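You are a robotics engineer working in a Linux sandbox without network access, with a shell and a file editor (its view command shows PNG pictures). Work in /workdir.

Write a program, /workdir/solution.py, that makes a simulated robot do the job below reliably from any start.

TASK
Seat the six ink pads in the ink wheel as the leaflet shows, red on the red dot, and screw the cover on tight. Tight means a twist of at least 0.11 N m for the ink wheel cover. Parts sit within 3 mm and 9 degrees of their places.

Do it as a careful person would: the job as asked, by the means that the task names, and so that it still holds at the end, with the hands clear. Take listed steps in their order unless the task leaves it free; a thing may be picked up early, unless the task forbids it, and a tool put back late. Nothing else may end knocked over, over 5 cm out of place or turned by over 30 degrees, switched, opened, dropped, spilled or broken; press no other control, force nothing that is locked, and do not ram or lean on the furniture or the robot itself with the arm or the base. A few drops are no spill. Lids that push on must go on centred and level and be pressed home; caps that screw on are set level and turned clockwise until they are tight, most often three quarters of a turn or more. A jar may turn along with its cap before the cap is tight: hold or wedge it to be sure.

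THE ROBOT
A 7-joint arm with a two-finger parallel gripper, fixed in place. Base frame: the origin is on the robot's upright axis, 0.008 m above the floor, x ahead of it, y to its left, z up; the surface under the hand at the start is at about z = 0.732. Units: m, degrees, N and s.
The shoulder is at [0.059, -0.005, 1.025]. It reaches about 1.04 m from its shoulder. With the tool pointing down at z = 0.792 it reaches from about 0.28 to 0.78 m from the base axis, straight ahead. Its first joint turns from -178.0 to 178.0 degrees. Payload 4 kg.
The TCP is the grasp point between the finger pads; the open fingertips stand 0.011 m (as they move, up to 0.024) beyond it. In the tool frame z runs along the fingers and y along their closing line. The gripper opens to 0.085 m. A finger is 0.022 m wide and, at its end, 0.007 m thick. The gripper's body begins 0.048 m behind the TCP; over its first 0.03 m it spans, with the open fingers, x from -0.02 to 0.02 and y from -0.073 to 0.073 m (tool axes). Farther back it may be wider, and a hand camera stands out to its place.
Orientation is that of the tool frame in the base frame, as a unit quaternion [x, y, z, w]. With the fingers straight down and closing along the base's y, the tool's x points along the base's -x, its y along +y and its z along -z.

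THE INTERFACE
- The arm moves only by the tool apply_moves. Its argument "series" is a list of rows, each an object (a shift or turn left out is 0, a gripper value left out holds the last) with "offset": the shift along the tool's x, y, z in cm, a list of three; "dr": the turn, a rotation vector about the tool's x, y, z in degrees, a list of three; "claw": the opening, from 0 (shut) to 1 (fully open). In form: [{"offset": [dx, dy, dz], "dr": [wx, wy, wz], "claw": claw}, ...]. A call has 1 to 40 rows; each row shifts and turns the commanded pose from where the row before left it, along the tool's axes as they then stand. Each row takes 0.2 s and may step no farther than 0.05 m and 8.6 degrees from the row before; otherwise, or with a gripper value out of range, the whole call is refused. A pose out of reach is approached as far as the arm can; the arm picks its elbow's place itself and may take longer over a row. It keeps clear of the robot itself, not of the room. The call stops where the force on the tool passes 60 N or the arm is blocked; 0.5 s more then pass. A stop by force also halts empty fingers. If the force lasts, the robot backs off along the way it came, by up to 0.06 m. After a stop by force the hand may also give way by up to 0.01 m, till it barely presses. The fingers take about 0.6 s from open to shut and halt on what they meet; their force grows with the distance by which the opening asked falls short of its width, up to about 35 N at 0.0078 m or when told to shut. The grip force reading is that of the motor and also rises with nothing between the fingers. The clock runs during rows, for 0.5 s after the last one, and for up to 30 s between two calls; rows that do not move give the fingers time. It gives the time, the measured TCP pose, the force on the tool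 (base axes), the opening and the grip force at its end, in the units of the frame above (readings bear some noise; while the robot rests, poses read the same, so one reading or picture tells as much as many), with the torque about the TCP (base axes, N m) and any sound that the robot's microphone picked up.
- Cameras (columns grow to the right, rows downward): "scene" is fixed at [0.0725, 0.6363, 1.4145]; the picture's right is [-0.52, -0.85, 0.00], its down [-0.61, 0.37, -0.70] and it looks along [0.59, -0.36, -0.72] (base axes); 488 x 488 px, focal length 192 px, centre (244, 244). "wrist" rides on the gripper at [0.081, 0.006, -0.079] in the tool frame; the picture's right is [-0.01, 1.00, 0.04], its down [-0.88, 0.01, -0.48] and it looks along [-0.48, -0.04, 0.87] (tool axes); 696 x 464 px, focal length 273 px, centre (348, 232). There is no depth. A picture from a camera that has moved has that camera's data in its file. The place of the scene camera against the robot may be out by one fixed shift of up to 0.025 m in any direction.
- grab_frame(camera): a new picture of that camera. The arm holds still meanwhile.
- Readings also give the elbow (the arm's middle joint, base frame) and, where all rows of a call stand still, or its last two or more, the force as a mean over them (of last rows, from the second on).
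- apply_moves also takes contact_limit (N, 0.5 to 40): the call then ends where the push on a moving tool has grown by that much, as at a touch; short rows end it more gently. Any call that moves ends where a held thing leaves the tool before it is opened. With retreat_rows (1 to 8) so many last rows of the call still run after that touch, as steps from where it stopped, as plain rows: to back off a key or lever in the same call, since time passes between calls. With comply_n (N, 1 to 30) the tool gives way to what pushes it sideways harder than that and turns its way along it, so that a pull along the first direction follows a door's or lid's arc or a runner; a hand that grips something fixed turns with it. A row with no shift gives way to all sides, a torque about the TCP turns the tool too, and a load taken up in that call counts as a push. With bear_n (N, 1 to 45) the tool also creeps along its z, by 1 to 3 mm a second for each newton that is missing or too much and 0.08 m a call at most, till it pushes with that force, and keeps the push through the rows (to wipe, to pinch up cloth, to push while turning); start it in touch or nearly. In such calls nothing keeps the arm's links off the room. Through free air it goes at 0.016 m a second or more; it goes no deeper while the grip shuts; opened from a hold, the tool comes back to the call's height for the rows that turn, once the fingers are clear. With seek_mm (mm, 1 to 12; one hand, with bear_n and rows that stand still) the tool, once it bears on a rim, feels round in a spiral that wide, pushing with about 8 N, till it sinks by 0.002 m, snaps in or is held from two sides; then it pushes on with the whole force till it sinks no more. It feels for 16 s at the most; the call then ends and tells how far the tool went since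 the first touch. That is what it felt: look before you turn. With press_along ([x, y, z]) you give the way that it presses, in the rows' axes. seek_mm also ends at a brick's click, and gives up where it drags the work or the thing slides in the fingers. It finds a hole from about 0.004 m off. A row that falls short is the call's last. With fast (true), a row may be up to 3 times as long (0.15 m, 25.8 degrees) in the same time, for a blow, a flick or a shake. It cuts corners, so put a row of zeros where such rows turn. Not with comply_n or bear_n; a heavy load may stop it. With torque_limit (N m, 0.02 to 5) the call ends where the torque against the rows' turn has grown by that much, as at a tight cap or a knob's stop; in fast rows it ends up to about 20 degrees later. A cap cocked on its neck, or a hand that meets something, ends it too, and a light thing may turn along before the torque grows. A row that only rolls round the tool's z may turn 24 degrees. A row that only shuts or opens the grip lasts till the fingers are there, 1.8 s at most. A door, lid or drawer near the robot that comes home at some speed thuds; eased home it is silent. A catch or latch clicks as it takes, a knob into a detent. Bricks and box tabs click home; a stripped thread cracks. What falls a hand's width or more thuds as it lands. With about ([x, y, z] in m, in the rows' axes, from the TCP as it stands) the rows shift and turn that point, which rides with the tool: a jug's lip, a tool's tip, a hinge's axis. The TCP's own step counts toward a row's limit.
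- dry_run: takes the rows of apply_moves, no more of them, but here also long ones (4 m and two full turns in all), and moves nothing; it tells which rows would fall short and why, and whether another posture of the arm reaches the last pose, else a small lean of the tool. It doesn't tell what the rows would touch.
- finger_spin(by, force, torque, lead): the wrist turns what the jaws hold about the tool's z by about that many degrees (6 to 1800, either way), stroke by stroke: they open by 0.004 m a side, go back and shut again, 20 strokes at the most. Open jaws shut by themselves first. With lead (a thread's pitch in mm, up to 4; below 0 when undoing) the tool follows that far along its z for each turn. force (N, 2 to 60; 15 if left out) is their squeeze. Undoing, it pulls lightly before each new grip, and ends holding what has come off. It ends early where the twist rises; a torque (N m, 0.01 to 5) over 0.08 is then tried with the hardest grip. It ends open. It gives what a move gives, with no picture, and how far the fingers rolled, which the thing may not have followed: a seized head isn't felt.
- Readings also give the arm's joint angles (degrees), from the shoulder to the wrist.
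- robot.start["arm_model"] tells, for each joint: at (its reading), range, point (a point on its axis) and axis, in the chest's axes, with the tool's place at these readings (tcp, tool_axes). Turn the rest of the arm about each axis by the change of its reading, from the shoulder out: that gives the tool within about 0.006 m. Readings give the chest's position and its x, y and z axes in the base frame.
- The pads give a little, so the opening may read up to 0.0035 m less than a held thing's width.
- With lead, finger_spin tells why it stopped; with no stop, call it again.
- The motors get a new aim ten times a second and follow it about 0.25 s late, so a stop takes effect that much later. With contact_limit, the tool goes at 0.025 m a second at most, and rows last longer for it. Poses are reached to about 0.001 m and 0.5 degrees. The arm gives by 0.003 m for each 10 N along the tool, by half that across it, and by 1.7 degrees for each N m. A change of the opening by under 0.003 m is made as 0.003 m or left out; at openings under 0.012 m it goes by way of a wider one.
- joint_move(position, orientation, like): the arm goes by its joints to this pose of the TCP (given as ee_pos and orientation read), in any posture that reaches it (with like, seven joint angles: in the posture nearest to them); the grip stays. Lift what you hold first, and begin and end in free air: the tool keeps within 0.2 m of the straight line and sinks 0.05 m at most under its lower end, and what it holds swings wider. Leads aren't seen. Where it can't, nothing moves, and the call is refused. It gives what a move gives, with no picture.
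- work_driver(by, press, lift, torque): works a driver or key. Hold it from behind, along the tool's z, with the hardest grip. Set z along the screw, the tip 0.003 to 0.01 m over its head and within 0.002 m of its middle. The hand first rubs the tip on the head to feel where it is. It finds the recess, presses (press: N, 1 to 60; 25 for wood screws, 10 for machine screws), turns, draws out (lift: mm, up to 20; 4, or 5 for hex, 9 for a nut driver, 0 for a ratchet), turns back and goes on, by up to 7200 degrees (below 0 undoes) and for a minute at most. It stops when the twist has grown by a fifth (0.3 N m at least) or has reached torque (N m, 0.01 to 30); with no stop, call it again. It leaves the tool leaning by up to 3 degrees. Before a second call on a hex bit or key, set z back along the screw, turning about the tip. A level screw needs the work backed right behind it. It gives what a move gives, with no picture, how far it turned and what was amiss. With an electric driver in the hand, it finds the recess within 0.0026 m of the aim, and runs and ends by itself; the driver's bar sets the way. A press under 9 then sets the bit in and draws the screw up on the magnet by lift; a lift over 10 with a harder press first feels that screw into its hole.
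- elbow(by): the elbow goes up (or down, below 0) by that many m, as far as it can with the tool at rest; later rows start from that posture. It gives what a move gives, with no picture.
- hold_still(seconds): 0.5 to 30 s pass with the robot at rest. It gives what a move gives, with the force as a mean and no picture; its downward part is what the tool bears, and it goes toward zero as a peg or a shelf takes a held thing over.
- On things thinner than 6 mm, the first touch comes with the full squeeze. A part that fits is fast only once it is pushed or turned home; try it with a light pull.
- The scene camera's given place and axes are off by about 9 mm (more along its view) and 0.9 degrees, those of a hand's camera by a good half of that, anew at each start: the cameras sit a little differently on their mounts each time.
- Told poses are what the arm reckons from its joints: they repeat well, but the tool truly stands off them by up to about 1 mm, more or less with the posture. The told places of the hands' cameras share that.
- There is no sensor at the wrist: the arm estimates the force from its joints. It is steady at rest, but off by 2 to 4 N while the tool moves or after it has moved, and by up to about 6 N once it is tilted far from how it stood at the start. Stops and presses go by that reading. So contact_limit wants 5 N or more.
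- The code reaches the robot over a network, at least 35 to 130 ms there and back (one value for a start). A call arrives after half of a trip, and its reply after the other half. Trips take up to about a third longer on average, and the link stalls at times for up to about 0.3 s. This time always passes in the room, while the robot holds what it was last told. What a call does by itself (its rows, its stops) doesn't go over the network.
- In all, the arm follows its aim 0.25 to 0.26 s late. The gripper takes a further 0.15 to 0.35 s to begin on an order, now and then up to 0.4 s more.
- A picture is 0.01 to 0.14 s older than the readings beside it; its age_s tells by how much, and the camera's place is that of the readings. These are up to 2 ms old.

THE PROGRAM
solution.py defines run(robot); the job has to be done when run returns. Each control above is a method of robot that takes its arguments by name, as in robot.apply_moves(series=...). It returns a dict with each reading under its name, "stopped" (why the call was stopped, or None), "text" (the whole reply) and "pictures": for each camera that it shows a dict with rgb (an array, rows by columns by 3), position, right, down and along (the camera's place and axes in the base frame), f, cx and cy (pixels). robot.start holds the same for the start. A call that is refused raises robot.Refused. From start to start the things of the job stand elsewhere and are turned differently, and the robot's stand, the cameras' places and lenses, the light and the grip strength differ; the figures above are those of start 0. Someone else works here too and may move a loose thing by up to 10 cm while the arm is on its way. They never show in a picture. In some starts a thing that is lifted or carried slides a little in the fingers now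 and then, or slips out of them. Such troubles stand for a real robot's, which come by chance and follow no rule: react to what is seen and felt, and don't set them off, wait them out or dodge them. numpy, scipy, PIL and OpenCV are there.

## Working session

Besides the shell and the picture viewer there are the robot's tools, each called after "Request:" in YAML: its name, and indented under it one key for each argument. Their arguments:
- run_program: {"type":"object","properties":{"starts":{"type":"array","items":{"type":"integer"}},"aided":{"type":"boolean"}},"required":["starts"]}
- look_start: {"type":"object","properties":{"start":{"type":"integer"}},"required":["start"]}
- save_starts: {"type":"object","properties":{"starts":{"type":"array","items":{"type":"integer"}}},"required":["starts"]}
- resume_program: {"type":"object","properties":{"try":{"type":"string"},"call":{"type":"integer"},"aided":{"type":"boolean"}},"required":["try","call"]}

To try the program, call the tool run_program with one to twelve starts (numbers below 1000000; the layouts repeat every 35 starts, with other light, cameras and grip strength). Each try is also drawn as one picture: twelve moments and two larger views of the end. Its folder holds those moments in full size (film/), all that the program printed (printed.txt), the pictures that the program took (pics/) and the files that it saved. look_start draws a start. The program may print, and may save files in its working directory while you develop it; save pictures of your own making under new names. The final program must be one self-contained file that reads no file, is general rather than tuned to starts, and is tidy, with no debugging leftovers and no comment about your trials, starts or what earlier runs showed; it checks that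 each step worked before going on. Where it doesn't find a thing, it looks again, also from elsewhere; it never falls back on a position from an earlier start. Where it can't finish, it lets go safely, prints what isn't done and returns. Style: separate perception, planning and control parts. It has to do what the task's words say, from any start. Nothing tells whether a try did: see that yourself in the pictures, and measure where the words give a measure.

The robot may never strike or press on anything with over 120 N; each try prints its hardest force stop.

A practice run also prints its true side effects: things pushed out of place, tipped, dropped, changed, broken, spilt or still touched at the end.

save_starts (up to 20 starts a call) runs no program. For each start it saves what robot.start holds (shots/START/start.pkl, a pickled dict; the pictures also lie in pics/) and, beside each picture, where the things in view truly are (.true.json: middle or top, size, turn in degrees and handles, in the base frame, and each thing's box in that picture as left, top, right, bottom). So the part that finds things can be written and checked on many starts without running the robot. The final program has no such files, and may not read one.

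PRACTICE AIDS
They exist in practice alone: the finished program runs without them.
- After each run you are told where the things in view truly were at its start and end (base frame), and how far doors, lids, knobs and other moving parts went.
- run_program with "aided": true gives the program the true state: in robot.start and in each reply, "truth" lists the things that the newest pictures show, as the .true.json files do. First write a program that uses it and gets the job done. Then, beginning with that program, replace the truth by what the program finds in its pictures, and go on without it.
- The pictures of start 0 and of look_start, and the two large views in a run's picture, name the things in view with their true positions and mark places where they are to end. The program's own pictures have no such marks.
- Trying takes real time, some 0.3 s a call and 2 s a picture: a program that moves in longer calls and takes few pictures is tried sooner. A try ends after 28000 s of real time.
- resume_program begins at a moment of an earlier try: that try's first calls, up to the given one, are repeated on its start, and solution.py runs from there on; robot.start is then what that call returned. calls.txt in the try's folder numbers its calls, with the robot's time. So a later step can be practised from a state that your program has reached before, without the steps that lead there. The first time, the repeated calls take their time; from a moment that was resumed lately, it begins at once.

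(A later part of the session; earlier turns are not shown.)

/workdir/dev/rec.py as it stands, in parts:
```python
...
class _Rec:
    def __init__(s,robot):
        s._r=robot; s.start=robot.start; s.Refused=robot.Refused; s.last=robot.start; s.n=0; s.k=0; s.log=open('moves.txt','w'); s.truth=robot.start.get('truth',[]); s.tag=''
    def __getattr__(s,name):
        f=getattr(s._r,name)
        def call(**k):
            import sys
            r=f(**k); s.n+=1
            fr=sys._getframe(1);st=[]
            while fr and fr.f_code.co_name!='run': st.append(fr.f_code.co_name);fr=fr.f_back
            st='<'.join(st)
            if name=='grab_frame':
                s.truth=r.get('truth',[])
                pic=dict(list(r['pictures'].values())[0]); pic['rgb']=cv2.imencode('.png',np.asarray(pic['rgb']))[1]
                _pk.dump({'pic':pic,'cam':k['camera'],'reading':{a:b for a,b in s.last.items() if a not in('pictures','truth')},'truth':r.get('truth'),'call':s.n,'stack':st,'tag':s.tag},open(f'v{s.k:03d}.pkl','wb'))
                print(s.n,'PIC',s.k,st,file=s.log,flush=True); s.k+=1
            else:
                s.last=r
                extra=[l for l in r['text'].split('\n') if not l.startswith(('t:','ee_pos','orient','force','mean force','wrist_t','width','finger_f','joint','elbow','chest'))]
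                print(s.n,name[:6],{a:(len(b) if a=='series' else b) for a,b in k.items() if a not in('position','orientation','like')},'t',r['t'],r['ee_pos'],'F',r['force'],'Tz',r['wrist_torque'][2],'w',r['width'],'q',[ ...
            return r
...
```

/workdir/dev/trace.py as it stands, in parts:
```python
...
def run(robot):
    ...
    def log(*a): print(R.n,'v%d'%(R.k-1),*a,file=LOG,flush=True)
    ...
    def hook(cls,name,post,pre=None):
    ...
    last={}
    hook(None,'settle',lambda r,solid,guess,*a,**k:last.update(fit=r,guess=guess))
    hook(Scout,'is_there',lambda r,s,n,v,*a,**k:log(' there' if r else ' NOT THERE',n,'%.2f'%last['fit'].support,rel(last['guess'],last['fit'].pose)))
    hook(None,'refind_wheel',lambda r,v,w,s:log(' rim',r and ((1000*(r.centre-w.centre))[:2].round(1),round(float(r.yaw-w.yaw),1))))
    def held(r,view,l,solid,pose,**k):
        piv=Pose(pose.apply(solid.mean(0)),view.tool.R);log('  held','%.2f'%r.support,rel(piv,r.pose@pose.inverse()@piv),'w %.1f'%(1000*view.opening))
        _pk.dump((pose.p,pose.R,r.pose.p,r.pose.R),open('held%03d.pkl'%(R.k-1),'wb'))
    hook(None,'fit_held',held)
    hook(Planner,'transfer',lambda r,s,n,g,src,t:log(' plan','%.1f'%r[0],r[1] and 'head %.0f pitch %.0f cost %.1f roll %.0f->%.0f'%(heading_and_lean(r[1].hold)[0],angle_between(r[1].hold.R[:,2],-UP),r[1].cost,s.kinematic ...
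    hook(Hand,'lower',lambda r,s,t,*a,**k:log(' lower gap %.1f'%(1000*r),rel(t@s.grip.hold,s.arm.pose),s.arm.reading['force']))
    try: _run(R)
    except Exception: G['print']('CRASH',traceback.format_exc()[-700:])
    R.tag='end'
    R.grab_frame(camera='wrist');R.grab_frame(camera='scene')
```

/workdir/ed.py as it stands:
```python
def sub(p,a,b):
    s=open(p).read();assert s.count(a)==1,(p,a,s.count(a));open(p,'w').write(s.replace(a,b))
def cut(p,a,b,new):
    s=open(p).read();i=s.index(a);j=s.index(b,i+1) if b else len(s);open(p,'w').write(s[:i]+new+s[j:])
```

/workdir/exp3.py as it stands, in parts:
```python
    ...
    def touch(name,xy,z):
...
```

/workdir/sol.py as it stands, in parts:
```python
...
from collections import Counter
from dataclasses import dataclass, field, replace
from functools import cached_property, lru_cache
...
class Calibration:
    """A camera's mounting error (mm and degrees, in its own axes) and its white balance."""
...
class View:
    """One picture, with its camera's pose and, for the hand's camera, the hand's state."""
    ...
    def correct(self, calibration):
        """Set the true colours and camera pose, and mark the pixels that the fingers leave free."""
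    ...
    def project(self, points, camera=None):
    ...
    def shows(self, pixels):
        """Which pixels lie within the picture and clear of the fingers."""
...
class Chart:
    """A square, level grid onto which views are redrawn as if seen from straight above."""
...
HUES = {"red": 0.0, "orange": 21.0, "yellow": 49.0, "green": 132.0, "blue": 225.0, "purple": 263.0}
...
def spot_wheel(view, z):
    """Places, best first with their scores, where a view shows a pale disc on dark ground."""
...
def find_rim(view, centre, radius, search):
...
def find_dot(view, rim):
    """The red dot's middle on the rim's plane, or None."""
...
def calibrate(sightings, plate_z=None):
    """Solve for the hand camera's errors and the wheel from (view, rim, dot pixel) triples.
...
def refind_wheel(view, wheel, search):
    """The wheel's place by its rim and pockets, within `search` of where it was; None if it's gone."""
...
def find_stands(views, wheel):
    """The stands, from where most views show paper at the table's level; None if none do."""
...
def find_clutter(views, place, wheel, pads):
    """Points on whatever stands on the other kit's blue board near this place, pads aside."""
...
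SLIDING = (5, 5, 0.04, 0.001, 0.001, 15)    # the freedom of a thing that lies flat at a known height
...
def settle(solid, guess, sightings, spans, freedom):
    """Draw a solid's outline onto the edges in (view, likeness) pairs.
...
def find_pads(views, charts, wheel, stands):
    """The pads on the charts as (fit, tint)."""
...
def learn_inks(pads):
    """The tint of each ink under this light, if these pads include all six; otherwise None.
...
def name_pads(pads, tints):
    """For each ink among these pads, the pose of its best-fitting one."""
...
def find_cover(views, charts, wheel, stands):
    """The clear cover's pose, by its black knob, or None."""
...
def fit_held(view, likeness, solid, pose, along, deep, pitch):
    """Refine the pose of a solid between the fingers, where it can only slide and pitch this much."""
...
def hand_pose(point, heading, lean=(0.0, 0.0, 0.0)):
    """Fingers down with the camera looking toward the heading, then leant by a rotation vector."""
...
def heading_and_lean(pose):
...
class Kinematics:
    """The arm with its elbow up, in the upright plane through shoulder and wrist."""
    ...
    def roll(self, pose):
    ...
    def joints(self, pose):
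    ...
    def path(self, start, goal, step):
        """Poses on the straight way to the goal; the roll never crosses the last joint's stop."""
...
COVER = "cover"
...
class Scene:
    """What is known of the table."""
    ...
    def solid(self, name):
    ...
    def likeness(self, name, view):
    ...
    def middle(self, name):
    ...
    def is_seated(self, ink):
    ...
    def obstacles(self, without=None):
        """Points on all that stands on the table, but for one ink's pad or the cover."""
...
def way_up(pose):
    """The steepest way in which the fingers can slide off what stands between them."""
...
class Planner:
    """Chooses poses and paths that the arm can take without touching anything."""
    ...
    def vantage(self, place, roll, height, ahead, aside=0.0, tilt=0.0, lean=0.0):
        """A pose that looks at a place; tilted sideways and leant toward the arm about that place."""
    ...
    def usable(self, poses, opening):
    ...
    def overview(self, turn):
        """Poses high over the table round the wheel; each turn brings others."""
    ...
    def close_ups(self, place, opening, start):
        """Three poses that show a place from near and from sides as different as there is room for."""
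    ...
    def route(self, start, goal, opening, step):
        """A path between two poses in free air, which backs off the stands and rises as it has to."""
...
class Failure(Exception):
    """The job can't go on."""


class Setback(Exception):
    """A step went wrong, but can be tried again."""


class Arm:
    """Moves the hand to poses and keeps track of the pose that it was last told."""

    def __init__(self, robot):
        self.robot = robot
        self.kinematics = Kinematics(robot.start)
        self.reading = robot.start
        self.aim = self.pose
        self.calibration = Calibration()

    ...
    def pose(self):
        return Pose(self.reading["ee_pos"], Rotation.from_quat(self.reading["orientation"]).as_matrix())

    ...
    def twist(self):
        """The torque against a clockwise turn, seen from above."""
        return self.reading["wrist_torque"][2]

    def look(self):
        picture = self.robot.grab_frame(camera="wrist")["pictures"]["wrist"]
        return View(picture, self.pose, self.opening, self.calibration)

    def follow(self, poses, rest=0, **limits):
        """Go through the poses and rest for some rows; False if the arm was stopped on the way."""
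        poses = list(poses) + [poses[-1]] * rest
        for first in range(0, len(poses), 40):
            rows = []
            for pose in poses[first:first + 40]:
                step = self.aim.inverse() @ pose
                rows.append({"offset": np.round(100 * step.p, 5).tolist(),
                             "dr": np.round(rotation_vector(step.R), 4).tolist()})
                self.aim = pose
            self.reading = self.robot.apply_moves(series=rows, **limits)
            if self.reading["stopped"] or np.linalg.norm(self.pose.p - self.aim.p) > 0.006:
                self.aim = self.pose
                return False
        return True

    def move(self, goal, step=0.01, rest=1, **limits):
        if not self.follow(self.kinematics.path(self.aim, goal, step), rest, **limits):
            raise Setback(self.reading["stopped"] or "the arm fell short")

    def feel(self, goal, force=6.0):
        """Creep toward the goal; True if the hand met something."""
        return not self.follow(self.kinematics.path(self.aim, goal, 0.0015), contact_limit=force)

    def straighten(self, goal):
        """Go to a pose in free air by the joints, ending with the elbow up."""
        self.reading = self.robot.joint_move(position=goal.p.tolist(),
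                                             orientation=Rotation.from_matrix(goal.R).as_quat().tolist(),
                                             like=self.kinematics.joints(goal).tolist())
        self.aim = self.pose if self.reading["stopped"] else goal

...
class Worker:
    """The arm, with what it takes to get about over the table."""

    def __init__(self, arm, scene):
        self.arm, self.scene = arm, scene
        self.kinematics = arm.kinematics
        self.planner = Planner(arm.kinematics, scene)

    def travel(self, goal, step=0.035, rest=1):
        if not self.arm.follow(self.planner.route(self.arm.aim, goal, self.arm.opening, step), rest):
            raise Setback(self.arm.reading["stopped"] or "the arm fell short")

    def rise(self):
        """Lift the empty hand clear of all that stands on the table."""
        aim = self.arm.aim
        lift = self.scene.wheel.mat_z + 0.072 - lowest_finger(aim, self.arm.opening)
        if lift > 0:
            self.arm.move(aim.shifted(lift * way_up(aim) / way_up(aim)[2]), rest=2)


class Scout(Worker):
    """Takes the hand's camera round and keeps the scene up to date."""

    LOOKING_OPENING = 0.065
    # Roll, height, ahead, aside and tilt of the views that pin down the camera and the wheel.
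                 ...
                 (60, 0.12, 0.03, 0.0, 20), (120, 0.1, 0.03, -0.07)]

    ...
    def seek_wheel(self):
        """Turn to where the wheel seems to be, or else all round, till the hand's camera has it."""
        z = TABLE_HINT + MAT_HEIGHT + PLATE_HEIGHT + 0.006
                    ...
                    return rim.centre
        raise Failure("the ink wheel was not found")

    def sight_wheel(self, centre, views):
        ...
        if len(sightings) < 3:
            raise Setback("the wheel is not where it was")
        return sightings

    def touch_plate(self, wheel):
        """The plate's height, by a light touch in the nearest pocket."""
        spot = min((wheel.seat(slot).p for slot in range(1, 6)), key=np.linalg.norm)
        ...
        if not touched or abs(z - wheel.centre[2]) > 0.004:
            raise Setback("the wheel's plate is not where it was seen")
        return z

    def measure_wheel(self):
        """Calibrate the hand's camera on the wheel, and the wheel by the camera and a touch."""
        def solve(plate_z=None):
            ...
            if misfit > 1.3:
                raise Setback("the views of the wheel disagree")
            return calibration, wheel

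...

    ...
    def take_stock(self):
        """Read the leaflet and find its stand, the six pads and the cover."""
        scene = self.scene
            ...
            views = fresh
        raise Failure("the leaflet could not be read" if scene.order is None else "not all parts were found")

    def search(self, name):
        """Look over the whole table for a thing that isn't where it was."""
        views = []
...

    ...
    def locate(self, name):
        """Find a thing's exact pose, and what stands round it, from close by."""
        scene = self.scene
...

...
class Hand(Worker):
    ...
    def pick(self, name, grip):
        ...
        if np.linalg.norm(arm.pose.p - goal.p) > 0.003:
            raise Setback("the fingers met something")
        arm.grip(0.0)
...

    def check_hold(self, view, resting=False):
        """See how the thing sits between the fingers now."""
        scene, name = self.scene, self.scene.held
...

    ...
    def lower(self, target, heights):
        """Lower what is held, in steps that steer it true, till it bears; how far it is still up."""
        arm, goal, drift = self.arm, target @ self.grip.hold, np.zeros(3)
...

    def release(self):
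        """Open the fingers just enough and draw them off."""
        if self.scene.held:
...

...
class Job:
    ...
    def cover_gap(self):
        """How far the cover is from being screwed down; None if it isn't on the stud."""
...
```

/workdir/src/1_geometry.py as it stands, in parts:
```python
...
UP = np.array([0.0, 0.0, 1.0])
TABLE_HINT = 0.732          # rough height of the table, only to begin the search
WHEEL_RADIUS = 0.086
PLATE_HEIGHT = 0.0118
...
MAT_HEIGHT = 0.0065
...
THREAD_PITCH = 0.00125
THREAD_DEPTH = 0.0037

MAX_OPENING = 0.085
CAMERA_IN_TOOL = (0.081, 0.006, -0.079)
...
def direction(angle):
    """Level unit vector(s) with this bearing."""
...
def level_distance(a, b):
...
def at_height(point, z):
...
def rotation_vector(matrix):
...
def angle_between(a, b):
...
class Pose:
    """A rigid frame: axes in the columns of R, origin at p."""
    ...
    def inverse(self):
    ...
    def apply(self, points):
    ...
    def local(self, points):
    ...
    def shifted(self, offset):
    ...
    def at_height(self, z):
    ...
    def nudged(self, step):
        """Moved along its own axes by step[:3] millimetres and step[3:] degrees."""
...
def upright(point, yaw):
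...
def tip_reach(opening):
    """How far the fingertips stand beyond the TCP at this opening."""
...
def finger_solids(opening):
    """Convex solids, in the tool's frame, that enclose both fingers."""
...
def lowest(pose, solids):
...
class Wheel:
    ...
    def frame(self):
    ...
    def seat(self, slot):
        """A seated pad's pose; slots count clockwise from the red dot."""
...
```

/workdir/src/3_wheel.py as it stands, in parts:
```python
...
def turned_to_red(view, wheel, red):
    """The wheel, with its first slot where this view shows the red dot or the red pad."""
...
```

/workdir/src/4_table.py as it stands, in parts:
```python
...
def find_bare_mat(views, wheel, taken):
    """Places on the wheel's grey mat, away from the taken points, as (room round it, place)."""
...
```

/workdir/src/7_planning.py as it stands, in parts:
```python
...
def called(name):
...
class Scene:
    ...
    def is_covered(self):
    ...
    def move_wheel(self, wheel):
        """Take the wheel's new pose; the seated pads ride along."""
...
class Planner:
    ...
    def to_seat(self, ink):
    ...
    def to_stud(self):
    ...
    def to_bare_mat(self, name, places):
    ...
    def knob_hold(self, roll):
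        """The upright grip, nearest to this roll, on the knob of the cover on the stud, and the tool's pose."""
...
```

```bash
cd /workdir && cat > src/8_arm.py <<'E'
# =====================================================================================
# Control
# =====================================================================================

class Failure(Exception):
    """The job can't go on."""


class Setback(Exception):
    """A step went wrong, but can be tried again."""


class Arm:
    """Moves the hand to poses and keeps track of the pose that it was last told."""

    def __init__(self, robot):
        self.robot = robot
        self.kinematics = Kinematics(robot.start)
        self.reading = robot.start
        self.aim = self.pose
        self.calibration = Calibration()

    @property
    def pose(self):
        return Pose(self.reading["ee_pos"], Rotation.from_quat(self.reading["orientation"]).as_matrix())

    @property
    def opening(self):
        return self.reading["width"]

    @property
    def twist(self):
        """The torque against a clockwise turn, seen from above."""
        return self.reading["wrist_torque"][2]

    def look(self):
        picture = self.robot.grab_frame(camera="wrist")["pictures"]["wrist"]
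        return View(picture, self.pose, self.opening, self.calibration)

    def look_at_room(self):
        return View(self.robot.grab_frame(camera="scene")["pictures"]["scene"])

    def order(self, control, **arguments):
        try:
            self.reading = control(**arguments)
        except self.robot.Refused as refusal:
            self.aim = self.pose
            raise Setback(f"a move was refused ({refusal})") from refusal

    def follow(self, poses, rest=0, **limits):
        """Go through the poses and rest for some rows; False if the arm was stopped on the way."""
        poses = list(poses) + [poses[-1]] * rest
        for first in range(0, len(poses), 40):
            rows = []
            for pose in poses[first:first + 40]:
                step = self.aim.inverse() @ pose
                rows.append({"offset": np.round(100 * step.p, 5).tolist(),
                             "dr": np.round(rotation_vector(step.R), 4).tolist()})
                self.aim = pose
            self.order(self.robot.apply_moves, series=rows, **limits)
            if self.reading["stopped"] or np.linalg.norm(self.pose.p - self.aim.p) > 0.006:
                self.aim = self.pose
                return False
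        return True

    def go(self, poses, rest=1, **limits):
        if not self.follow(poses, rest, **limits):
            raise Setback(self.reading["stopped"] or "the arm fell short")

    def move(self, goal, step=0.01, rest=1, **limits):
        self.go(self.kinematics.path(self.aim, goal, step), rest, **limits)

    def feel(self, goal, force, step=0.0015):
        """Creep toward the goal; True if the hand met something."""
        return not self.follow(self.kinematics.path(self.aim, goal, step), rest=1, contact_limit=force)

    def swing_to(self, goal):
        """Go to a pose in free air by the joints, ending with the elbow up."""
        self.order(self.robot.joint_move, position=goal.p.tolist(),
                   orientation=Rotation.from_matrix(goal.R).as_quat().tolist(),
                   like=self.kinematics.joints(goal).tolist())
        self.aim = self.pose if self.reading["stopped"] else goal

    def keep_elbow_up(self):
        if abs(self.reading["joint angles"][2]) > 55:
            self.order(self.robot.elbow, by=0.3)
            self.aim = self.pose

    def grip(self, opening):
        self.order(self.robot.apply_moves, series=[{"claw": min(1.0, float(opening) / MAX_OPENING)}])

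    def unscrew(self, degrees):
        self.order(self.robot.finger_spin, by=-degrees, force=40, lead=-1000 * THREAD_PITCH)
        self.aim = self.pose


class Worker:
    """The arm, with what it takes to get about over the table."""

    FREE_HEIGHT = 0.072     # of the fingertips over the mat, to pass over all that lies there

    def __init__(self, arm, scene):
        self.arm, self.scene = arm, scene
        self.kinematics = arm.kinematics
        self.planner = Planner(arm.kinematics, scene)

    def travel(self, goal, step=0.035, rest=1):
        self.arm.go(self.planner.route(self.arm.aim, goal, self.arm.opening, step), rest)

    def above(self, pose, opening):
        """The pose, drawn up till the fingers are clear of all that lies on the table."""
        lift = self.scene.wheel.mat_z + self.FREE_HEIGHT - lowest(pose, finger_solids(opening))
        return pose.shifted(max(lift, 0.0) * way_up(pose) / way_up(pose)[2])

    def rise(self):
        self.arm.move(self.above(self.arm.aim, self.arm.opening), rest=2)


class Scout(Worker):
    """Takes the hand's camera round and keeps the scene up to date."""

    LOOKING_OPENING = 0.065
    # Roll, height, ahead, aside and tilt of the views that pin down the camera and the wheel.
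    HIGH_VIEWS = [(135, 0.22, 0.0, -0.1), (45, 0.22, 0.06, 0.06), (-45, 0.22, 0.03, 0.1), (-135, 0.22, -0.05)]
    LOW_VIEWS = [(-120, 0.1, 0.03, 0.07), (-60, 0.12, 0.03, 0.0, -20), (0, 0.1, 0.04, -0.05),
                 (60, 0.12, 0.03, 0.0, 20), (120, 0.1, 0.03, -0.07)]

    def __init__(self, arm, scene):
        super().__init__(arm, scene)
        self.overview = []
        self.turns = itertools.count()

    def look_from(self, pose):
        self.arm.keep_elbow_up()
        self.travel(pose, rest=2)
        return self.arm.look()

    def seek_wheel(self):
        """Turn to where the wheel seems to be, or else all round, till the hand's camera has it."""
        z = TABLE_HINT + MAT_HEIGHT + PLATE_HEIGHT + 0.006
        hints = spot_wheel(self.arm.look_at_room(), z) + spot_wheel(self.arm.look(), z)
        hints.sort(key=lambda hint: -hint[0])
        for azimuth in [self.kinematics.azimuth(place) for _, place in hints] + [0, -50, -100, 50, 100]:
            point = at_height(self.kinematics.shoulder + 0.45 * direction(azimuth), z + 0.3)
            self.arm.swing_to(hand_pose(point, self.kinematics.heading(point, 120)))
            view = self.arm.look()
            for _, place in spot_wheel(view, z):
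                rim = find_rim(view, place, WHEEL_RADIUS, 0.022)
                if rim and find_dot(view, rim) is not None:
                    return rim.centre
        raise Setback("the ink wheel was not found")

    def sight_wheel(self, centre, views):
        sightings = []
        for settings in views:
            view = self.look_from(self.planner.vantage(centre, *settings))
            self.overview.append(view)
            for guess in [centre] + [place for _, place in spot_wheel(view, centre[2])]:
                rim = find_rim(view, guess, WHEEL_RADIUS, 0.022)
                dot = rim and find_dot(view, rim)
                if dot is not None and level_distance(rim.centre, centre) < 0.05:
                    sightings.append((view, rim, view.project(dot)))
                    break
        if len(sightings) < 3:
            raise Setback("the wheel is not where it was")
        return sightings

    def touch_plate(self, wheel):
        """The plate's height, by a light touch in the nearest pocket."""
        spot = min((wheel.seat(slot).p for slot in range(1, 6)), key=np.linalg.norm)
        floor = hand_pose(spot + tip_reach(0.0) * UP, self.kinematics.heading(spot, 120))
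        self.travel(floor.shifted(0.06 * UP))
        self.arm.feel(floor.shifted(0.01 * UP), force=10, step=0.005)
        touched = self.arm.feel(floor.shifted(-0.008 * UP), force=5)
        z = self.arm.pose.p[2] - tip_reach(0.0)
        self.arm.move(floor.shifted(0.09 * UP), step=0.02)
        if not touched or abs(z - wheel.centre[2]) > 0.004:
            raise Setback("the wheel's plate is not where it was seen")
        return z

    def measure_wheel(self):
        """Calibrate the hand's camera on the wheel, and the wheel by the camera and a touch."""
        def solve(plate_z=None):
            calibration, wheel, misfit = calibrate(sightings, plate_z)
            if misfit > 1.3:
                raise Setback("the views of the wheel disagree")
            self.arm.calibration = calibration
            return wheel

        self.arm.grip(0.0)
        self.overview = []
        sightings = self.sight_wheel(self.seek_wheel(), self.HIGH_VIEWS)
        sightings += self.sight_wheel(solve().centre, self.LOW_VIEWS)
        self.scene.wheel = solve(self.touch_plate(solve()))
        for view in self.overview:
            view.correct(self.arm.calibration)

    def look_over(self):
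        self.arm.grip(0.0)
        return [self.look_from(pose) for pose in self.planner.overview(next(self.turns))]

    def look_closely(self, place):
        self.arm.grip(self.LOOKING_OPENING)
        return [self.look_from(pose) for pose in self.planner.close_ups(place, self.LOOKING_OPENING, self.arm.aim)]

    def identify(self, name, views, place, half, rises=(0.0, 0.014, 0.028)):
        """Fits, by name, of the cover or else of all pads round a place, at these heights over the mat."""
        scene, wheel = self.scene, self.scene.wheel
        z = wheel.mat_z + wheel.scale * (0.036 if name == COVER else 0.009)
        charts = [Chart(at_height(place, z + rise), half, 0.003 if half > 0.2 else 0.002) for rise in rises]
        if name == COVER:
            fit = find_cover(views, charts, wheel, scene.stands)
            return {COVER: fit} if fit else {}
        pads = find_pads(views, charts, wheel, scene.stands)
        scene.tints = scene.tints or learn_inks(pads)
        return name_pads(pads, scene.tints) if scene.tints else {}

    def take_stock(self):
        """Read the leaflet and find its stand, the six pads and the cover."""
        scene, earlier = self.scene, list(self.overview)
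        scene.stands = find_stands(self.overview, scene.wheel)
        for _ in range(5):
            views = self.look_over()
            self.overview += views
            scene.stands = find_stands(self.overview, scene.wheel)
            readings = Counter(filter(None, map(read_leaflet, self.overview)))
            if readings and max(readings.values()) >= max(2, 0.7 * sum(readings.values())):
                scene.order = max(readings, key=readings.get)
            for name in ("red", COVER) if scene.stands else ():
                for found, fit in self.identify(name, earlier + views, scene.wheel.centre, 0.55, (0.0,)).items():
                    scene.poses[found] = fit.pose
            if scene.order and len(scene.poses) == len(HUES) + 1:
                return
            earlier = views
        raise Failure("not all parts were found" if scene.order else "the leaflet could not be read")

    def update(self, name, views, place, half):
        """Note where these views show a thing, and any others that are plain to see; False if they don't."""
        fits = self.identify(name, views, place, half) if views else {}
        for found, fit in fits.items():
            if found == name or fit.support > 0.82:
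                self.scene.poses[found] = fit.pose
        return name in fits

    def search(self, name):
        """Look over the whole table for a thing that isn't where it was."""
        views = []
        for _ in range(3):
            views += self.look_over()
            if self.update(name, views, self.scene.wheel.centre, 0.6):
                return
        raise Failure(f"{called(name)} is nowhere to be seen")

    def is_there(self, name, views, within):
        """Whether the views show the thing within this distance of where the scene has it."""
        scene = self.scene
        sightings = [(view, scene.likeness(name, view)) for view in views]
        fit = settle(scene.solid(name), scene.poses[name], sightings, (3, 2, 1), SLIDING)
        return fit.support > 0.55 and np.linalg.norm(fit.pose.p - scene.poses[name].p) < within

    def locate(self, name):
        """Find a thing's exact pose, and what stands round it, from close by."""
        scene = self.scene
        for _ in range(5):
            place = scene.middle(name)
            views = self.look_closely(place)
            if not self.update(name, views, place, 0.15):
                self.search(name)
            elif level_distance(scene.middle(name), place) < 0.02 and self.is_there(name, views[-1:], 0.002):
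                pads = [pose for other, pose in scene.poses.items() if other != COVER]
                scene.clutter = find_clutter(self.overview + views, place, scene.wheel, pads)
                return
        raise Setback(f"{called(name)} could not be made out")

    def follow_wheel(self, view):
        """Follow a small shift of the wheel by this view; False if it doesn't show the wheel there."""
        wheel = refind_wheel(view, self.scene.wheel, 0.008)
        if wheel:
            self.scene.move_wheel(wheel)
        return wheel is not None

    def find_wheel_again(self):
        """Look down on the open wheel, wherever it has gone."""
        scene, known = self.scene, self.scene.wheel
        self.arm.grip(0.0)
        poses = [self.planner.vantage(known.centre, roll, height, 0.04)
                 for height in (0.14, 0.22) for roll in (0, 70, -70)]
        for view in map(self.look_from, self.planner.usable(poses, 0.0)):
            for place in [known.centre] + [place for _, place in spot_wheel(view, known.centre[2])]:
                wheel = refind_wheel(view, replace(known, centre=place), 0.015)
                if wheel and view.shows(view.project([wheel.seat(slot).p for slot in range(6)])).all():
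                    scene.move_wheel(turned_to_red(view, wheel, scene.tints["red"]))
                    return
        raise Setback("the wheel could not be made out")

    def sees_seated(self, ink, views):
        """Whether the views show this ink's pad in its pocket."""
        self.scene.poses[ink] = self.scene.seat(ink)
        return self.is_there(ink, views, 0.0022)

    def unseated_inks(self):
        """The inks whose pads a look all round the wheel doesn't show in their pockets."""
        views = self.look_closely(self.scene.wheel.centre + 0.03 * UP)
        return [ink for ink in self.scene.order if not self.sees_seated(ink, views)]

    def bare_places(self, name):
        """Places on the mat with room for this thing."""
        spots = find_bare_mat(self.look_over(), self.scene.wheel, self.scene.obstacles(without=name))
        needed = 0.8 * self.scene.wheel.radius if name == COVER else 0.035
        return [place for room, place in spots
                if room > needed and level_distance(place, self.scene.wheel.centre) > 1.3 * needed + self.scene.wheel.radius]


class Hand(Worker):
    """Picks things up, carries them, sets them down and turns the cover's knob."""

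    STROKE = 180.0          # of each turn of the knob
    PRESS = 0.002           # aiming this much lower holds the wheel down on its mat

    def __init__(self, arm, scene, scout):
        super().__init__(arm, scene)
        self.scout = scout
        self.grip = None
        self.source = None
        self.wheel_is_sure = False

    def shut(self, name, width, opening=0.0):
        self.arm.grip(opening)
        if abs(self.arm.opening - width) > 0.004:
            raise Setback(f"the fingers missed {called(name)}")

    def reach(self, goal):
        self.arm.feel(goal, force=9, step=0.003)
        if np.linalg.norm(self.arm.pose.p - goal.p) > 0.003:
            raise Setback("the fingers met something")

    def pick(self, name, grip):
        arm, scene = self.arm, self.scene
        self.source = scene.poses[name]
        goal = self.source @ grip.reach
        self.travel(self.above(goal, grip.opening))
        arm.grip(grip.opening)
        arm.move(goal.shifted(0.035 * way_up(goal)), rest=2)
        if not self.scout.is_there(name, [arm.look()], 0.002):
            raise Setback(f"{called(name)} is not where it was")
        scene.misgrips.append(goal)
        self.reach(goal)
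        scene.held = name
        self.grip = replace(grip, hold=grip.hold @ Pose(goal.local(arm.pose.p) * (1, 0, 1)))
        self.shut(name, grip.width)
        self.check_hold(arm.look(), resting=True)
        scene.misgrips.pop()

    def check_hold(self, view, resting=False):
        """See how the thing sits between the fingers now."""
        scene, name = self.scene, self.scene.held
        expected = view.tool @ self.grip.hold.inverse()
        fit = fit_held(view, scene.likeness(name, view), scene.solid(name), expected, resting)
        if fit.support < 0.45 or self.arm.opening < self.grip.width - 0.004:
            raise Setback(f"{called(name)} is not held as it should be")
        self.grip = replace(self.grip, hold=fit.pose.inverse() @ view.tool)

    def carry(self, target):
        """Lift what is held and bring it over the target, high enough to clear the stud and the knob."""
        def raised(thing):
            bottom = thing.p[2] if self.scene.held == COVER else lowest(thing, [self.scene.solid(self.scene.held)])
            return thing.shifted((self.scene.wheel.mat_z + 0.059 - bottom) * UP) @ self.grip.hold

        self.arm.move(raised(self.arm.aim @ self.grip.hold.inverse()), rest=0)
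        self.travel(raised(target), step=0.025, rest=2)

    def lower(self, target):
        """Lower what is held, in steps that steer it true, till it bears; how far it is still up."""
        arm, goal, drift = self.arm, target @ self.grip.hold, np.zeros(3)
        for height in (0.022, 0.012):
            arm.feel(goal.shifted(height * UP - drift), force=10, step=0.004)
            drift += 0.7 * (arm.pose.p - goal.p) * (1, 1, 0)
        arm.feel(goal.shifted(-0.008 * UP - drift), force=7)
        if arm.opening < self.grip.width - 0.004:
            raise Setback(f"{called(self.scene.held)} has slipped out")
        return arm.pose.p[2] - goal.p[2]

    def release(self):
        """Open the fingers just enough and draw them off."""
        scene = self.scene
        if scene.held:
            pose = self.arm.pose @ self.grip.hold.inverse()
            scene.poses[scene.held] = pose.at_height(min(pose.p[2], scene.wheel.centre[2] + THREAD_DEPTH))
            scene.held = None
        if 0.015 < self.arm.opening < 0.05:
            self.arm.grip(self.arm.opening + 0.010)
        self.rise()

    def set_down(self, target):
        self.carry(target)
        self.lower(target)
        self.release()

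    def let_go(self):
        """Put back whatever is still held, and lift the hand clear."""
        if self.scene.held:
            self.arm.grip(0.0)
            shift = (self.arm.pose @ self.grip.hold.inverse()).p - self.source.p
            if self.arm.opening > 0.015 and np.linalg.norm(shift) > 0.006:
                self.set_down(self.source)
        self.release()

    def set_aside(self, name, transfer):
        self.pick(name, transfer.grip)
        self.set_down(transfer.target)

    def put_on_wheel(self, name, transfer):
        """Take a pad to its pocket or the cover to the stud, and let go once it has sunk in."""
        scene, on_wheel = self.scene, self.scene.wheel.frame.inverse() @ transfer.target
        self.pick(name, transfer.grip)
        self.carry(transfer.target)
        for shift in ((0, 0), (1.4, 0), (-1.4, 0), (0, 1.4), (0, -1.4)):
            view = self.arm.look()
            self.check_hold(view)
            if not self.scout.follow_wheel(view) and not self.wheel_is_sure:
                self.let_go()
                self.scout.find_wheel_again()
                self.wheel_is_sure = True
                raise Setback("the wheel was not seen in its place")
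            target = scene.wheel.frame @ on_wheel
            heading = upright((0, 0, 0), (target @ self.grip.hold).yaw)
            if self.lower(target.shifted(heading.apply((*shift, 0)) / 1000)) < 0.0045:
                self.wheel_is_sure = False
                return self.release()
            self.arm.move(self.arm.aim.shifted(0.02 * UP), rest=2)
        raise Setback(f"{called(name)} does not go in")

    def screw_down(self):
        """Turn the cover clockwise, stroke by stroke; True once its twist is well over tight."""
        arm, scene = self.arm, self.scene
        grip, start = self.planner.knob_hold(self.STROKE / 2)
        self.travel(self.above(start, grip.opening))
        arm.grip(grip.opening)
        self.reach(start)
        for _ in range(12):
            self.shut(COVER, grip.width, grip.width - 0.003)
            helix = [start.nudged((0, 0, 1000 * (self.PRESS + THREAD_PITCH * angle / 360), 0, 0, angle))
                     for angle in np.linspace(0.0, self.STROKE, 40)]
            runs_free = arm.follow(helix, torque_limit=0.25)
            arm.grip(grip.opening)
            if not runs_free and self.pull_tight(grip):
                return True
            turned = self.kinematics.roll(start) - self.kinematics.roll(arm.pose)
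            cover = scene.poses[COVER].nudged((0, 0, -1000 * THREAD_PITCH * turned / 360, 0, 0, -turned))
            scene.poses[COVER] = cover.at_height(max(cover.p[2], scene.wheel.centre[2]))
            grip, start = self.planner.knob_hold(self.STROKE / 2)
            arm.move(start)
        return False

    def pull_tight(self, grip):
        """Turn on degree by degree; True if the twist that goes as the fingers open is enough.

        The twist's reading wanders as the arm moves, so only that last change is trusted.
        """
        arm, slack = self.arm, self.arm.twist
        self.shut(COVER, grip.width)
        arm.move(arm.aim.shifted(-self.PRESS * UP))
        for _ in range(8):
            arm.move(arm.aim.nudged((0, 0, 0, 0, 0, 1.0)))
            if arm.twist - slack > 3 * TIGHT_TWIST:
                break
        twist = arm.twist
        arm.grip(grip.opening)
        return twist - arm.twist > 2 * TIGHT_TWIST

    def unscrew(self):
        grip, start = self.planner.knob_hold(0.0)
        self.travel(self.above(start, grip.opening))
        self.arm.grip(grip.opening)
        self.reach(start)
        self.arm.unscrew(1.2 * 360 * THREAD_DEPTH / THREAD_PITCH)
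        self.release()


E
cat > src/9_job.py <<'E'
# =====================================================================================
# The job
# =====================================================================================

class Job:
    """The steps in their order. Each one returns True once it has seen that its aim is met."""

    AWKWARD = 8.0       # a transfer that costs more may be better done with a stop on the mat

    def __init__(self, robot):
        self.arm, self.scene = Arm(robot), Scene()
        self.planner = Planner(self.arm.kinematics, self.scene)
        self.scout = Scout(self.arm, self.scene)
        self.hand = Hand(self.arm, self.scene, self.scout)

    def persist(self, aim, tries, step, *arguments):
        """Repeat a step till its aim is met."""
        for _ in range(tries):
            try:
                if step(*arguments):
                    return
            except Setback as setback:
                print(f"Trying again to {aim}: {setback}.")
                self.stand_clear()
        raise Failure(f"could not {aim}")

    def stand_clear(self):
        for _ in range(3 if self.scene.wheel else 0):
            with suppress(Setback):
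                return self.hand.let_go()

    def survey(self):
        if self.scene.wheel is None:
            self.scout.measure_wheel()
        self.scout.take_stock()
        return True

    def seat_pad(self, ink):
        self.scout.locate(ink)
        if self.scene.is_seated(ink):
            return True
        direct = self.planner.to_seat(ink)
        if direct.cost > self.AWKWARD:
            aside = self.planner.to_bare_mat(ink, self.scout.bare_places(ink))
            if aside.cost < direct.cost - 2.0:
                self.hand.set_aside(ink, aside)
                return False
        if direct.grip is None:
            raise Setback(f"there is no way to take {called(ink)}")
        self.hand.put_on_wheel(ink, direct)
        view = self.arm.look()
        self.scout.follow_wheel(view)
        return self.scout.sees_seated(ink, [view])

    def fill_wheel(self):
        inks = list(itertools.filterfalse(self.scene.is_seated, self.scene.order))
        if not inks:
            self.scout.find_wheel_again()
            inks = self.scout.unseated_inks()
        for ink in inks:
            self.persist(f"seat {called(ink)}", 10, self.seat_pad, ink)
        return not inks

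    def take_cover_off(self):
        aside = self.planner.to_bare_mat(COVER, self.scout.bare_places(COVER))
        if aside.grip is None:
            raise Setback("there is no way to take the cover off")
        self.hand.set_aside(COVER, aside)

    def set_cover_on(self):
        if self.scene.is_covered():
            self.scout.locate(COVER)
            if self.scene.cover_gap() < THREAD_DEPTH + 0.003:
                return True
            if self.scene.is_covered():
                self.take_cover_off()
        self.persist("fill the wheel", 6, self.fill_wheel)
        self.scout.locate(COVER)
        transfer = self.planner.to_stud()
        if transfer.grip is None:
            raise Setback("there is no way to take the cover")
        self.hand.put_on_wheel(COVER, transfer)
        return False

    def close_wheel(self):
        scene = self.scene
        self.persist("set the cover on", 8, self.set_cover_on)
        tight = self.hand.screw_down()
        self.hand.rise()
        self.scout.locate(COVER)
        scene.move_wheel(replace(scene.wheel, centre=at_height(scene.middle(COVER), scene.wheel.centre[2])))
        if scene.cover_gap() < 0.7 * THREAD_DEPTH:
            return tight
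        self.hand.unscrew()
        self.scout.locate(COVER)
        self.take_cover_off()
        return False

    def undone(self):
        """In words, what is left of the job."""
        scene = self.scene
        inks = [ink for ink in HUES if not (scene.order and ink in scene.poses and scene.is_seated(ink))]
        return ", ".join([f"seating {called(ink)}" for ink in inks] + ["screwing the cover on tight"])


def run(robot):
    job = Job(robot)
    try:
        job.persist("find the wheel and its parts", 5, job.survey)
        job.persist("screw the cover on tight", 3, job.close_wheel)
        print(f"Done: clockwise from the red dot sit {', '.join(job.scene.order)}, and the cover is tight.")
    except Failure as failure:
        print(f"Stopped: {failure}. Not done: {job.undone()}.")
    finally:
        job.stand_clear()
E
python - <<'E'
from ed import *
sub('src/0_head.py','from dataclasses','from contextlib import suppress\nfrom dataclasses')
sub('src/1_geometry.py','THREAD_DEPTH = 0.0037\n','THREAD_DEPTH = 0.0037\nTIGHT_TWIST = 0.11          # N m\n')
p='dev/trace.py'
sub(p,'def held(r,view,l,solid,pose,**k)','def held(r,view,l,solid,pose,*a)')
cut(p,"    hook(Planner,'transfer'","    hook(Hand,'lower'","""    hook(Planner,'transfer',lambda r,s,n,g,t:log(' plan',n,'%.1f'%r.cost,r.grip and 'head %.0f pitch %.0f cost %.1f roll %.0f->%.0f'%(heading_and_lean(r.grip.hold)[0],angle_between(r.grip.hold.R[:,2],-UP),r.grip.cost,s.kinematics.roll(s.scene.poses[n]@r.grip.reach),s.kinematics.roll(r.target@r.grip.hold))))
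    hook(Hand,'pull_tight',lambda r,s,g:log('TIGHT' if r else 'not tight',R.tz[-6:]))
    hook(Scout,'find_wheel_again',lambda r,s:log('again',(1000*s.scene.wheel.centre).round(1),'%.1f'%s.scene.wheel.yaw))
""")
sub('dev/rec.py',"s.last=r\n","s.last=r;s.tz.append(r['wrist_torque'][2])\n")
sub('dev/rec.py',"s.tag=''","s.tag=''; s.tz=[]")
E
./build.sh dev/rec.py dev/trace.py; python -m pyflakes sol.py 2>&1 | head; python -c "import sol"
```

```text
python3.13: No module named pyflakes
```

Request:
run_program:
  starts: [2,9,13,20]
  aided: true

```text
start 2: the program ran to its end; ended at 534 s after 261 calls; force stops 0; side effects: none; picture: runs/014_start2/film.png
truly, at the start (base frame, m): ink wheel base middle [0.658, 0.098, 0.766], turned -90.0 degrees; petal ink pad middle [0.619, -0.188, 0.752], turned -175.0 degrees; petal ink pad middle [0.471, 0.108, 0.748], turned -78.0 degrees; petal ink pad middle [0.424, -0.067, 0.748], turned 103.0 degrees; petal ink pad middle [0.668, -0.146, 0.755], turned 3.0 degrees; petal ink pad middle [0.602, -0.031, 0.755], turned 153.0 degrees; ink wheel cover middle [0.685, 0.332, 0.767], turned 131.0 degrees; letter o block middle [0.528, -0.225, 0.761], turned -93.0 degrees; letter k block middle [0.584, -0.232, 0.761], turned -104.0 degrees; letter t block middle [0.522, -0.276, 0.761], turned -88.0 degrees; project board middle [0.656, 0.097, 0.742], turned -97.0 degrees; letter e block middle [0.64, -0.238, 0.761], turned -95.0 degrees; heart block middle [0.578, -0.283, 0.761], turned -100.0 degrees; letter y block middle [0.634, -0.29, 0.761], turned -91.0 degrees
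truly, at the end (base frame, m): ink wheel base middle [0.659, 0.098, 0.766], turned -90.0 degrees; petal ink pad middle [0.705, 0.098, 0.766], turned -89.0 degrees; petal ink pad middle [0.682, 0.058, 0.766], turned -150.0 degrees; petal ink pad middle [0.636, 0.058, 0.766], turned 149.0 degrees; petal ink pad middle [0.613, 0.098, 0.766], turned 91.0 degrees; petal ink pad middle [0.636, 0.138, 0.766], turned 31.0 degrees; petal ink pad middle [0.682, 0.138, 0.766], turned -28.0 degrees; ink wheel cover middle [0.659, 0.098, 0.779], turned -131.0 degrees; project board middle [0.656, 0.097, 0.742], turned -97.0 degrees; ink wheel leaflet middle [0.919, 0.104, 0.867], turned -102.0 degrees; letter k block middle [0.584, -0.232, 0.761], turned -104.0 degrees; letter e block middle [0.64, -0.238, 0.761], turned -95.0 degrees; letter o block middle [0.528, -0.225, 0.761], turned -93.0 degrees; heart block middle [0.578, -0.283, 0.761], turned -100.0 degrees; letter y block middle [0.634, -0.29, 0.761], turned -91.0 degrees; letter t block middle [0.522, -0.276, 0.761], turned -88.0 degrees
Done: clockwise from the red dot sit red, orange, yellow, blue, purple, green, and the cover is tight.

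start 9: the program ran to its end; ended at 518 s after 276 calls; force stops 0; side effects: none; picture: runs/014_start9/film.png
truly, at the start (base frame, m): ink wheel base middle [0.575, 0.31, 0.768], turned -107.0 degrees; petal ink pad middle [0.688, -0.019, 0.755], turned -82.0 degrees; petal ink pad middle [0.718, 0.158, 0.752], turned -132.0 degrees; petal ink pad middle [0.496, 0.021, 0.752], turned 68.0 degrees; petal ink pad middle [0.561, 0.188, 0.755], turned -50.0 degrees; petal ink pad middle [0.724, 0.277, 0.751], turned 25.0 degrees; petal ink pad middle [0.456, 0.207, 0.755], turned -89.0 degrees; ink wheel cover middle [0.584, 0.568, 0.769], turned 65.0 degrees; project board middle [0.588, 0.332, 0.741], turned -93.0 degrees
truly, at the end (base frame, m): ink wheel base middle [0.575, 0.31, 0.768], turned -107.0 degrees; petal ink pad middle [0.625, 0.295, 0.768], turned -107.0 degrees; petal ink pad middle [0.587, 0.259, 0.768], turned -167.0 degrees; petal ink pad middle [0.537, 0.274, 0.768], turned 133.0 degrees; petal ink pad middle [0.525, 0.326, 0.768], turned 72.0 degrees; petal ink pad middle [0.564, 0.361, 0.768], turned 11.0 degrees; petal ink pad middle [0.614, 0.345, 0.768], turned -47.0 degrees; ink wheel cover middle [0.575, 0.31, 0.783], turned -160.0 degrees; project board middle [0.589, 0.332, 0.741], turned -93.0 degrees; ink wheel leaflet middle [0.875, 0.245, 0.876], turned -95.0 degrees; letter e block middle [0.606, -0.025, 0.76], turned -88.0 degrees; letter k block middle [0.549, -0.025, 0.76], turned -97.0 degrees; letter o block middle [0.491, -0.024, 0.76], turned -86.0 degrees; letter y block middle [0.606, -0.077, 0.76], turned -84.0 degrees; heart block middle [0.549, -0.077, 0.76], turned -93.0 degrees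; letter t block middle [0.491, -0.077, 0.76], turned -81.0 degrees
Done: clockwise from the red dot sit red, orange, yellow, green, purple, blue, and the cover is tight.

start 13: the program ran to its end; ended at 655 s after 327 calls; force stops 0; side effects: none; picture: runs/014_start13/film.png
truly, at the start (base frame, m): ink wheel base middle [0.609, 0.132, 0.771], turned -92.0 degrees; petal ink pad middle [0.598, -0.077, 0.759], turned 156.0 degrees; petal ink pad middle [0.774, -0.137, 0.752], turned -30.0 degrees; petal ink pad middle [0.517, -0.089, 0.759], turned 46.0 degrees; petal ink pad middle [0.499, 0.176, 0.759], turned -33.0 degrees; petal ink pad middle [0.666, -0.177, 0.759], turned 110.0 degrees; petal ink pad middle [0.622, -0.015, 0.759], turned 31.0 degrees; ink wheel cover middle [0.664, 0.373, 0.773], turned -17.0 degrees; letter t block middle [0.491, -0.223, 0.764], turned -87.0 degrees; letter o block middle [0.497, -0.17, 0.764], turned -92.0 degrees; heart block middle [0.549, -0.229, 0.764], turned -99.0 degrees; letter k block middle [0.555, -0.176, 0.764], turned -103.0 degrees; letter y block middle [0.607, -0.235, 0.764], turned -90.0 degrees; letter e block middle [0.612, -0.182, 0.764], turned -94.0 degrees; thumb nut middle [0.669, -0.227, 0.754], turned 84.0 degrees; type holder middle [0.52, -0.406, 0.765], turned -96.0 degrees
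truly, at the end (base frame, m): ink wheel base middle [0.609, 0.132, 0.771], turned -92.0 degrees; petal ink pad middle [0.661, 0.13, 0.771], turned -92.0 degrees; petal ink pad middle [0.633, 0.085, 0.771], turned -152.0 degrees; petal ink pad middle [0.58, 0.087, 0.771], turned 148.0 degrees; petal ink pad middle [0.556, 0.134, 0.771], turned 88.0 degrees; petal ink pad middle [0.584, 0.178, 0.771], turned 27.0 degrees; petal ink pad middle [0.637, 0.176, 0.771], turned -31.0 degrees; ink wheel cover middle [0.609, 0.132, 0.786], turned 107.0 degrees; project board middle [0.624, 0.146, 0.745], turned -96.0 degrees; letter k block middle [0.555, -0.176, 0.764], turned -103.0 degrees; letter o block middle [0.497, -0.17, 0.764], turned -92.0 degrees; ink wheel leaflet middle [0.898, 0.154, 0.865], turned -100.0 degrees; heart block middle [0.549, -0.229, 0.764], turned -99.0 degrees; letter t block middle [0.491, -0.223, 0.764], turned -87.0 degrees
Trying again to seat the red pad: the red pad is not where it was.
Done: clockwise from the red dot sit red, orange, yellow, blue, green, purple, and the cover is tight.

start 20: the program ran to its end; ended at 611 s after 308 calls; force stops 0; side effects: none; picture: runs/014_start20/film.png
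truly, at the start (base frame, m): ink wheel base middle [0.582, 0.257, 0.769], turned -110.0 degrees; petal ink pad middle [0.727, 0.139, 0.757], turned 100.0 degrees; petal ink pad middle [0.719, 0.192, 0.757], turned 164.0 degrees; petal ink pad middle [0.366, 0.071, 0.75], turned -136.0 degrees; petal ink pad middle [0.409, 0.252, 0.75], turned 153.0 degrees; petal ink pad middle [0.599, 0.064, 0.757], turned 179.0 degrees; petal ink pad middle [0.695, -0.036, 0.757], turned 114.0 degrees; ink wheel cover middle [0.63, 0.439, 0.771], turned -98.0 degrees; letter o block middle [0.506, -0.049, 0.762], turned -87.0 degrees; letter k block middle [0.564, -0.05, 0.762], turned -98.0 degrees; letter t block middle [0.505, -0.103, 0.762], turned -82.0 degrees; heart block middle [0.563, -0.103, 0.762], turned -94.0 degrees; letter e block middle [0.622, -0.051, 0.762], turned -89.0 degrees; letter y block middle [0.622, -0.104, 0.762], turned -85.0 degrees; thumb nut middle [0.683, -0.09, 0.752], turned 89.0 degrees; type holder middle [0.551, -0.282, 0.764], turned -91.0 degrees
truly, at the end (base frame, m): ink wheel base middle [0.583, 0.257, 0.769], turned -110.0 degrees; petal ink pad middle [0.631, 0.239, 0.769], turned -110.0 degrees; petal ink pad middle [0.591, 0.207, 0.769], turned -171.0 degrees; petal ink pad middle [0.543, 0.224, 0.769], turned 130.0 degrees; petal ink pad middle [0.535, 0.276, 0.769], turned 71.0 degrees; petal ink pad middle [0.574, 0.308, 0.769], turned 10.0 degrees; petal ink pad middle [0.623, 0.29, 0.769], turned -51.0 degrees; ink wheel cover middle [0.583, 0.257, 0.784], turned 3.0 degrees; project board middle [0.603, 0.277, 0.743], turned -91.0 degrees; letter k block middle [0.564, -0.05, 0.762], turned -98.0 degrees; letter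 e block middle [0.622, -0.051, 0.762], turned -89.0 degrees; ink wheel leaflet middle [0.874, 0.146, 0.863], turned -88.0 degrees; letter o block middle [0.506, -0.049, 0.762], turned -87.0 degrees; heart block middle [0.563, -0.103, 0.762], turned -94.0 degrees; letter y block middle [0.622, -0.104, 0.762], turned -85.0 degrees; letter t block middle [0.505, -0.103, 0.762], turned -82.0 degrees
Done: clockwise from the red dot sit red, orange, yellow, blue, purple, green, and the cover is tight.
```

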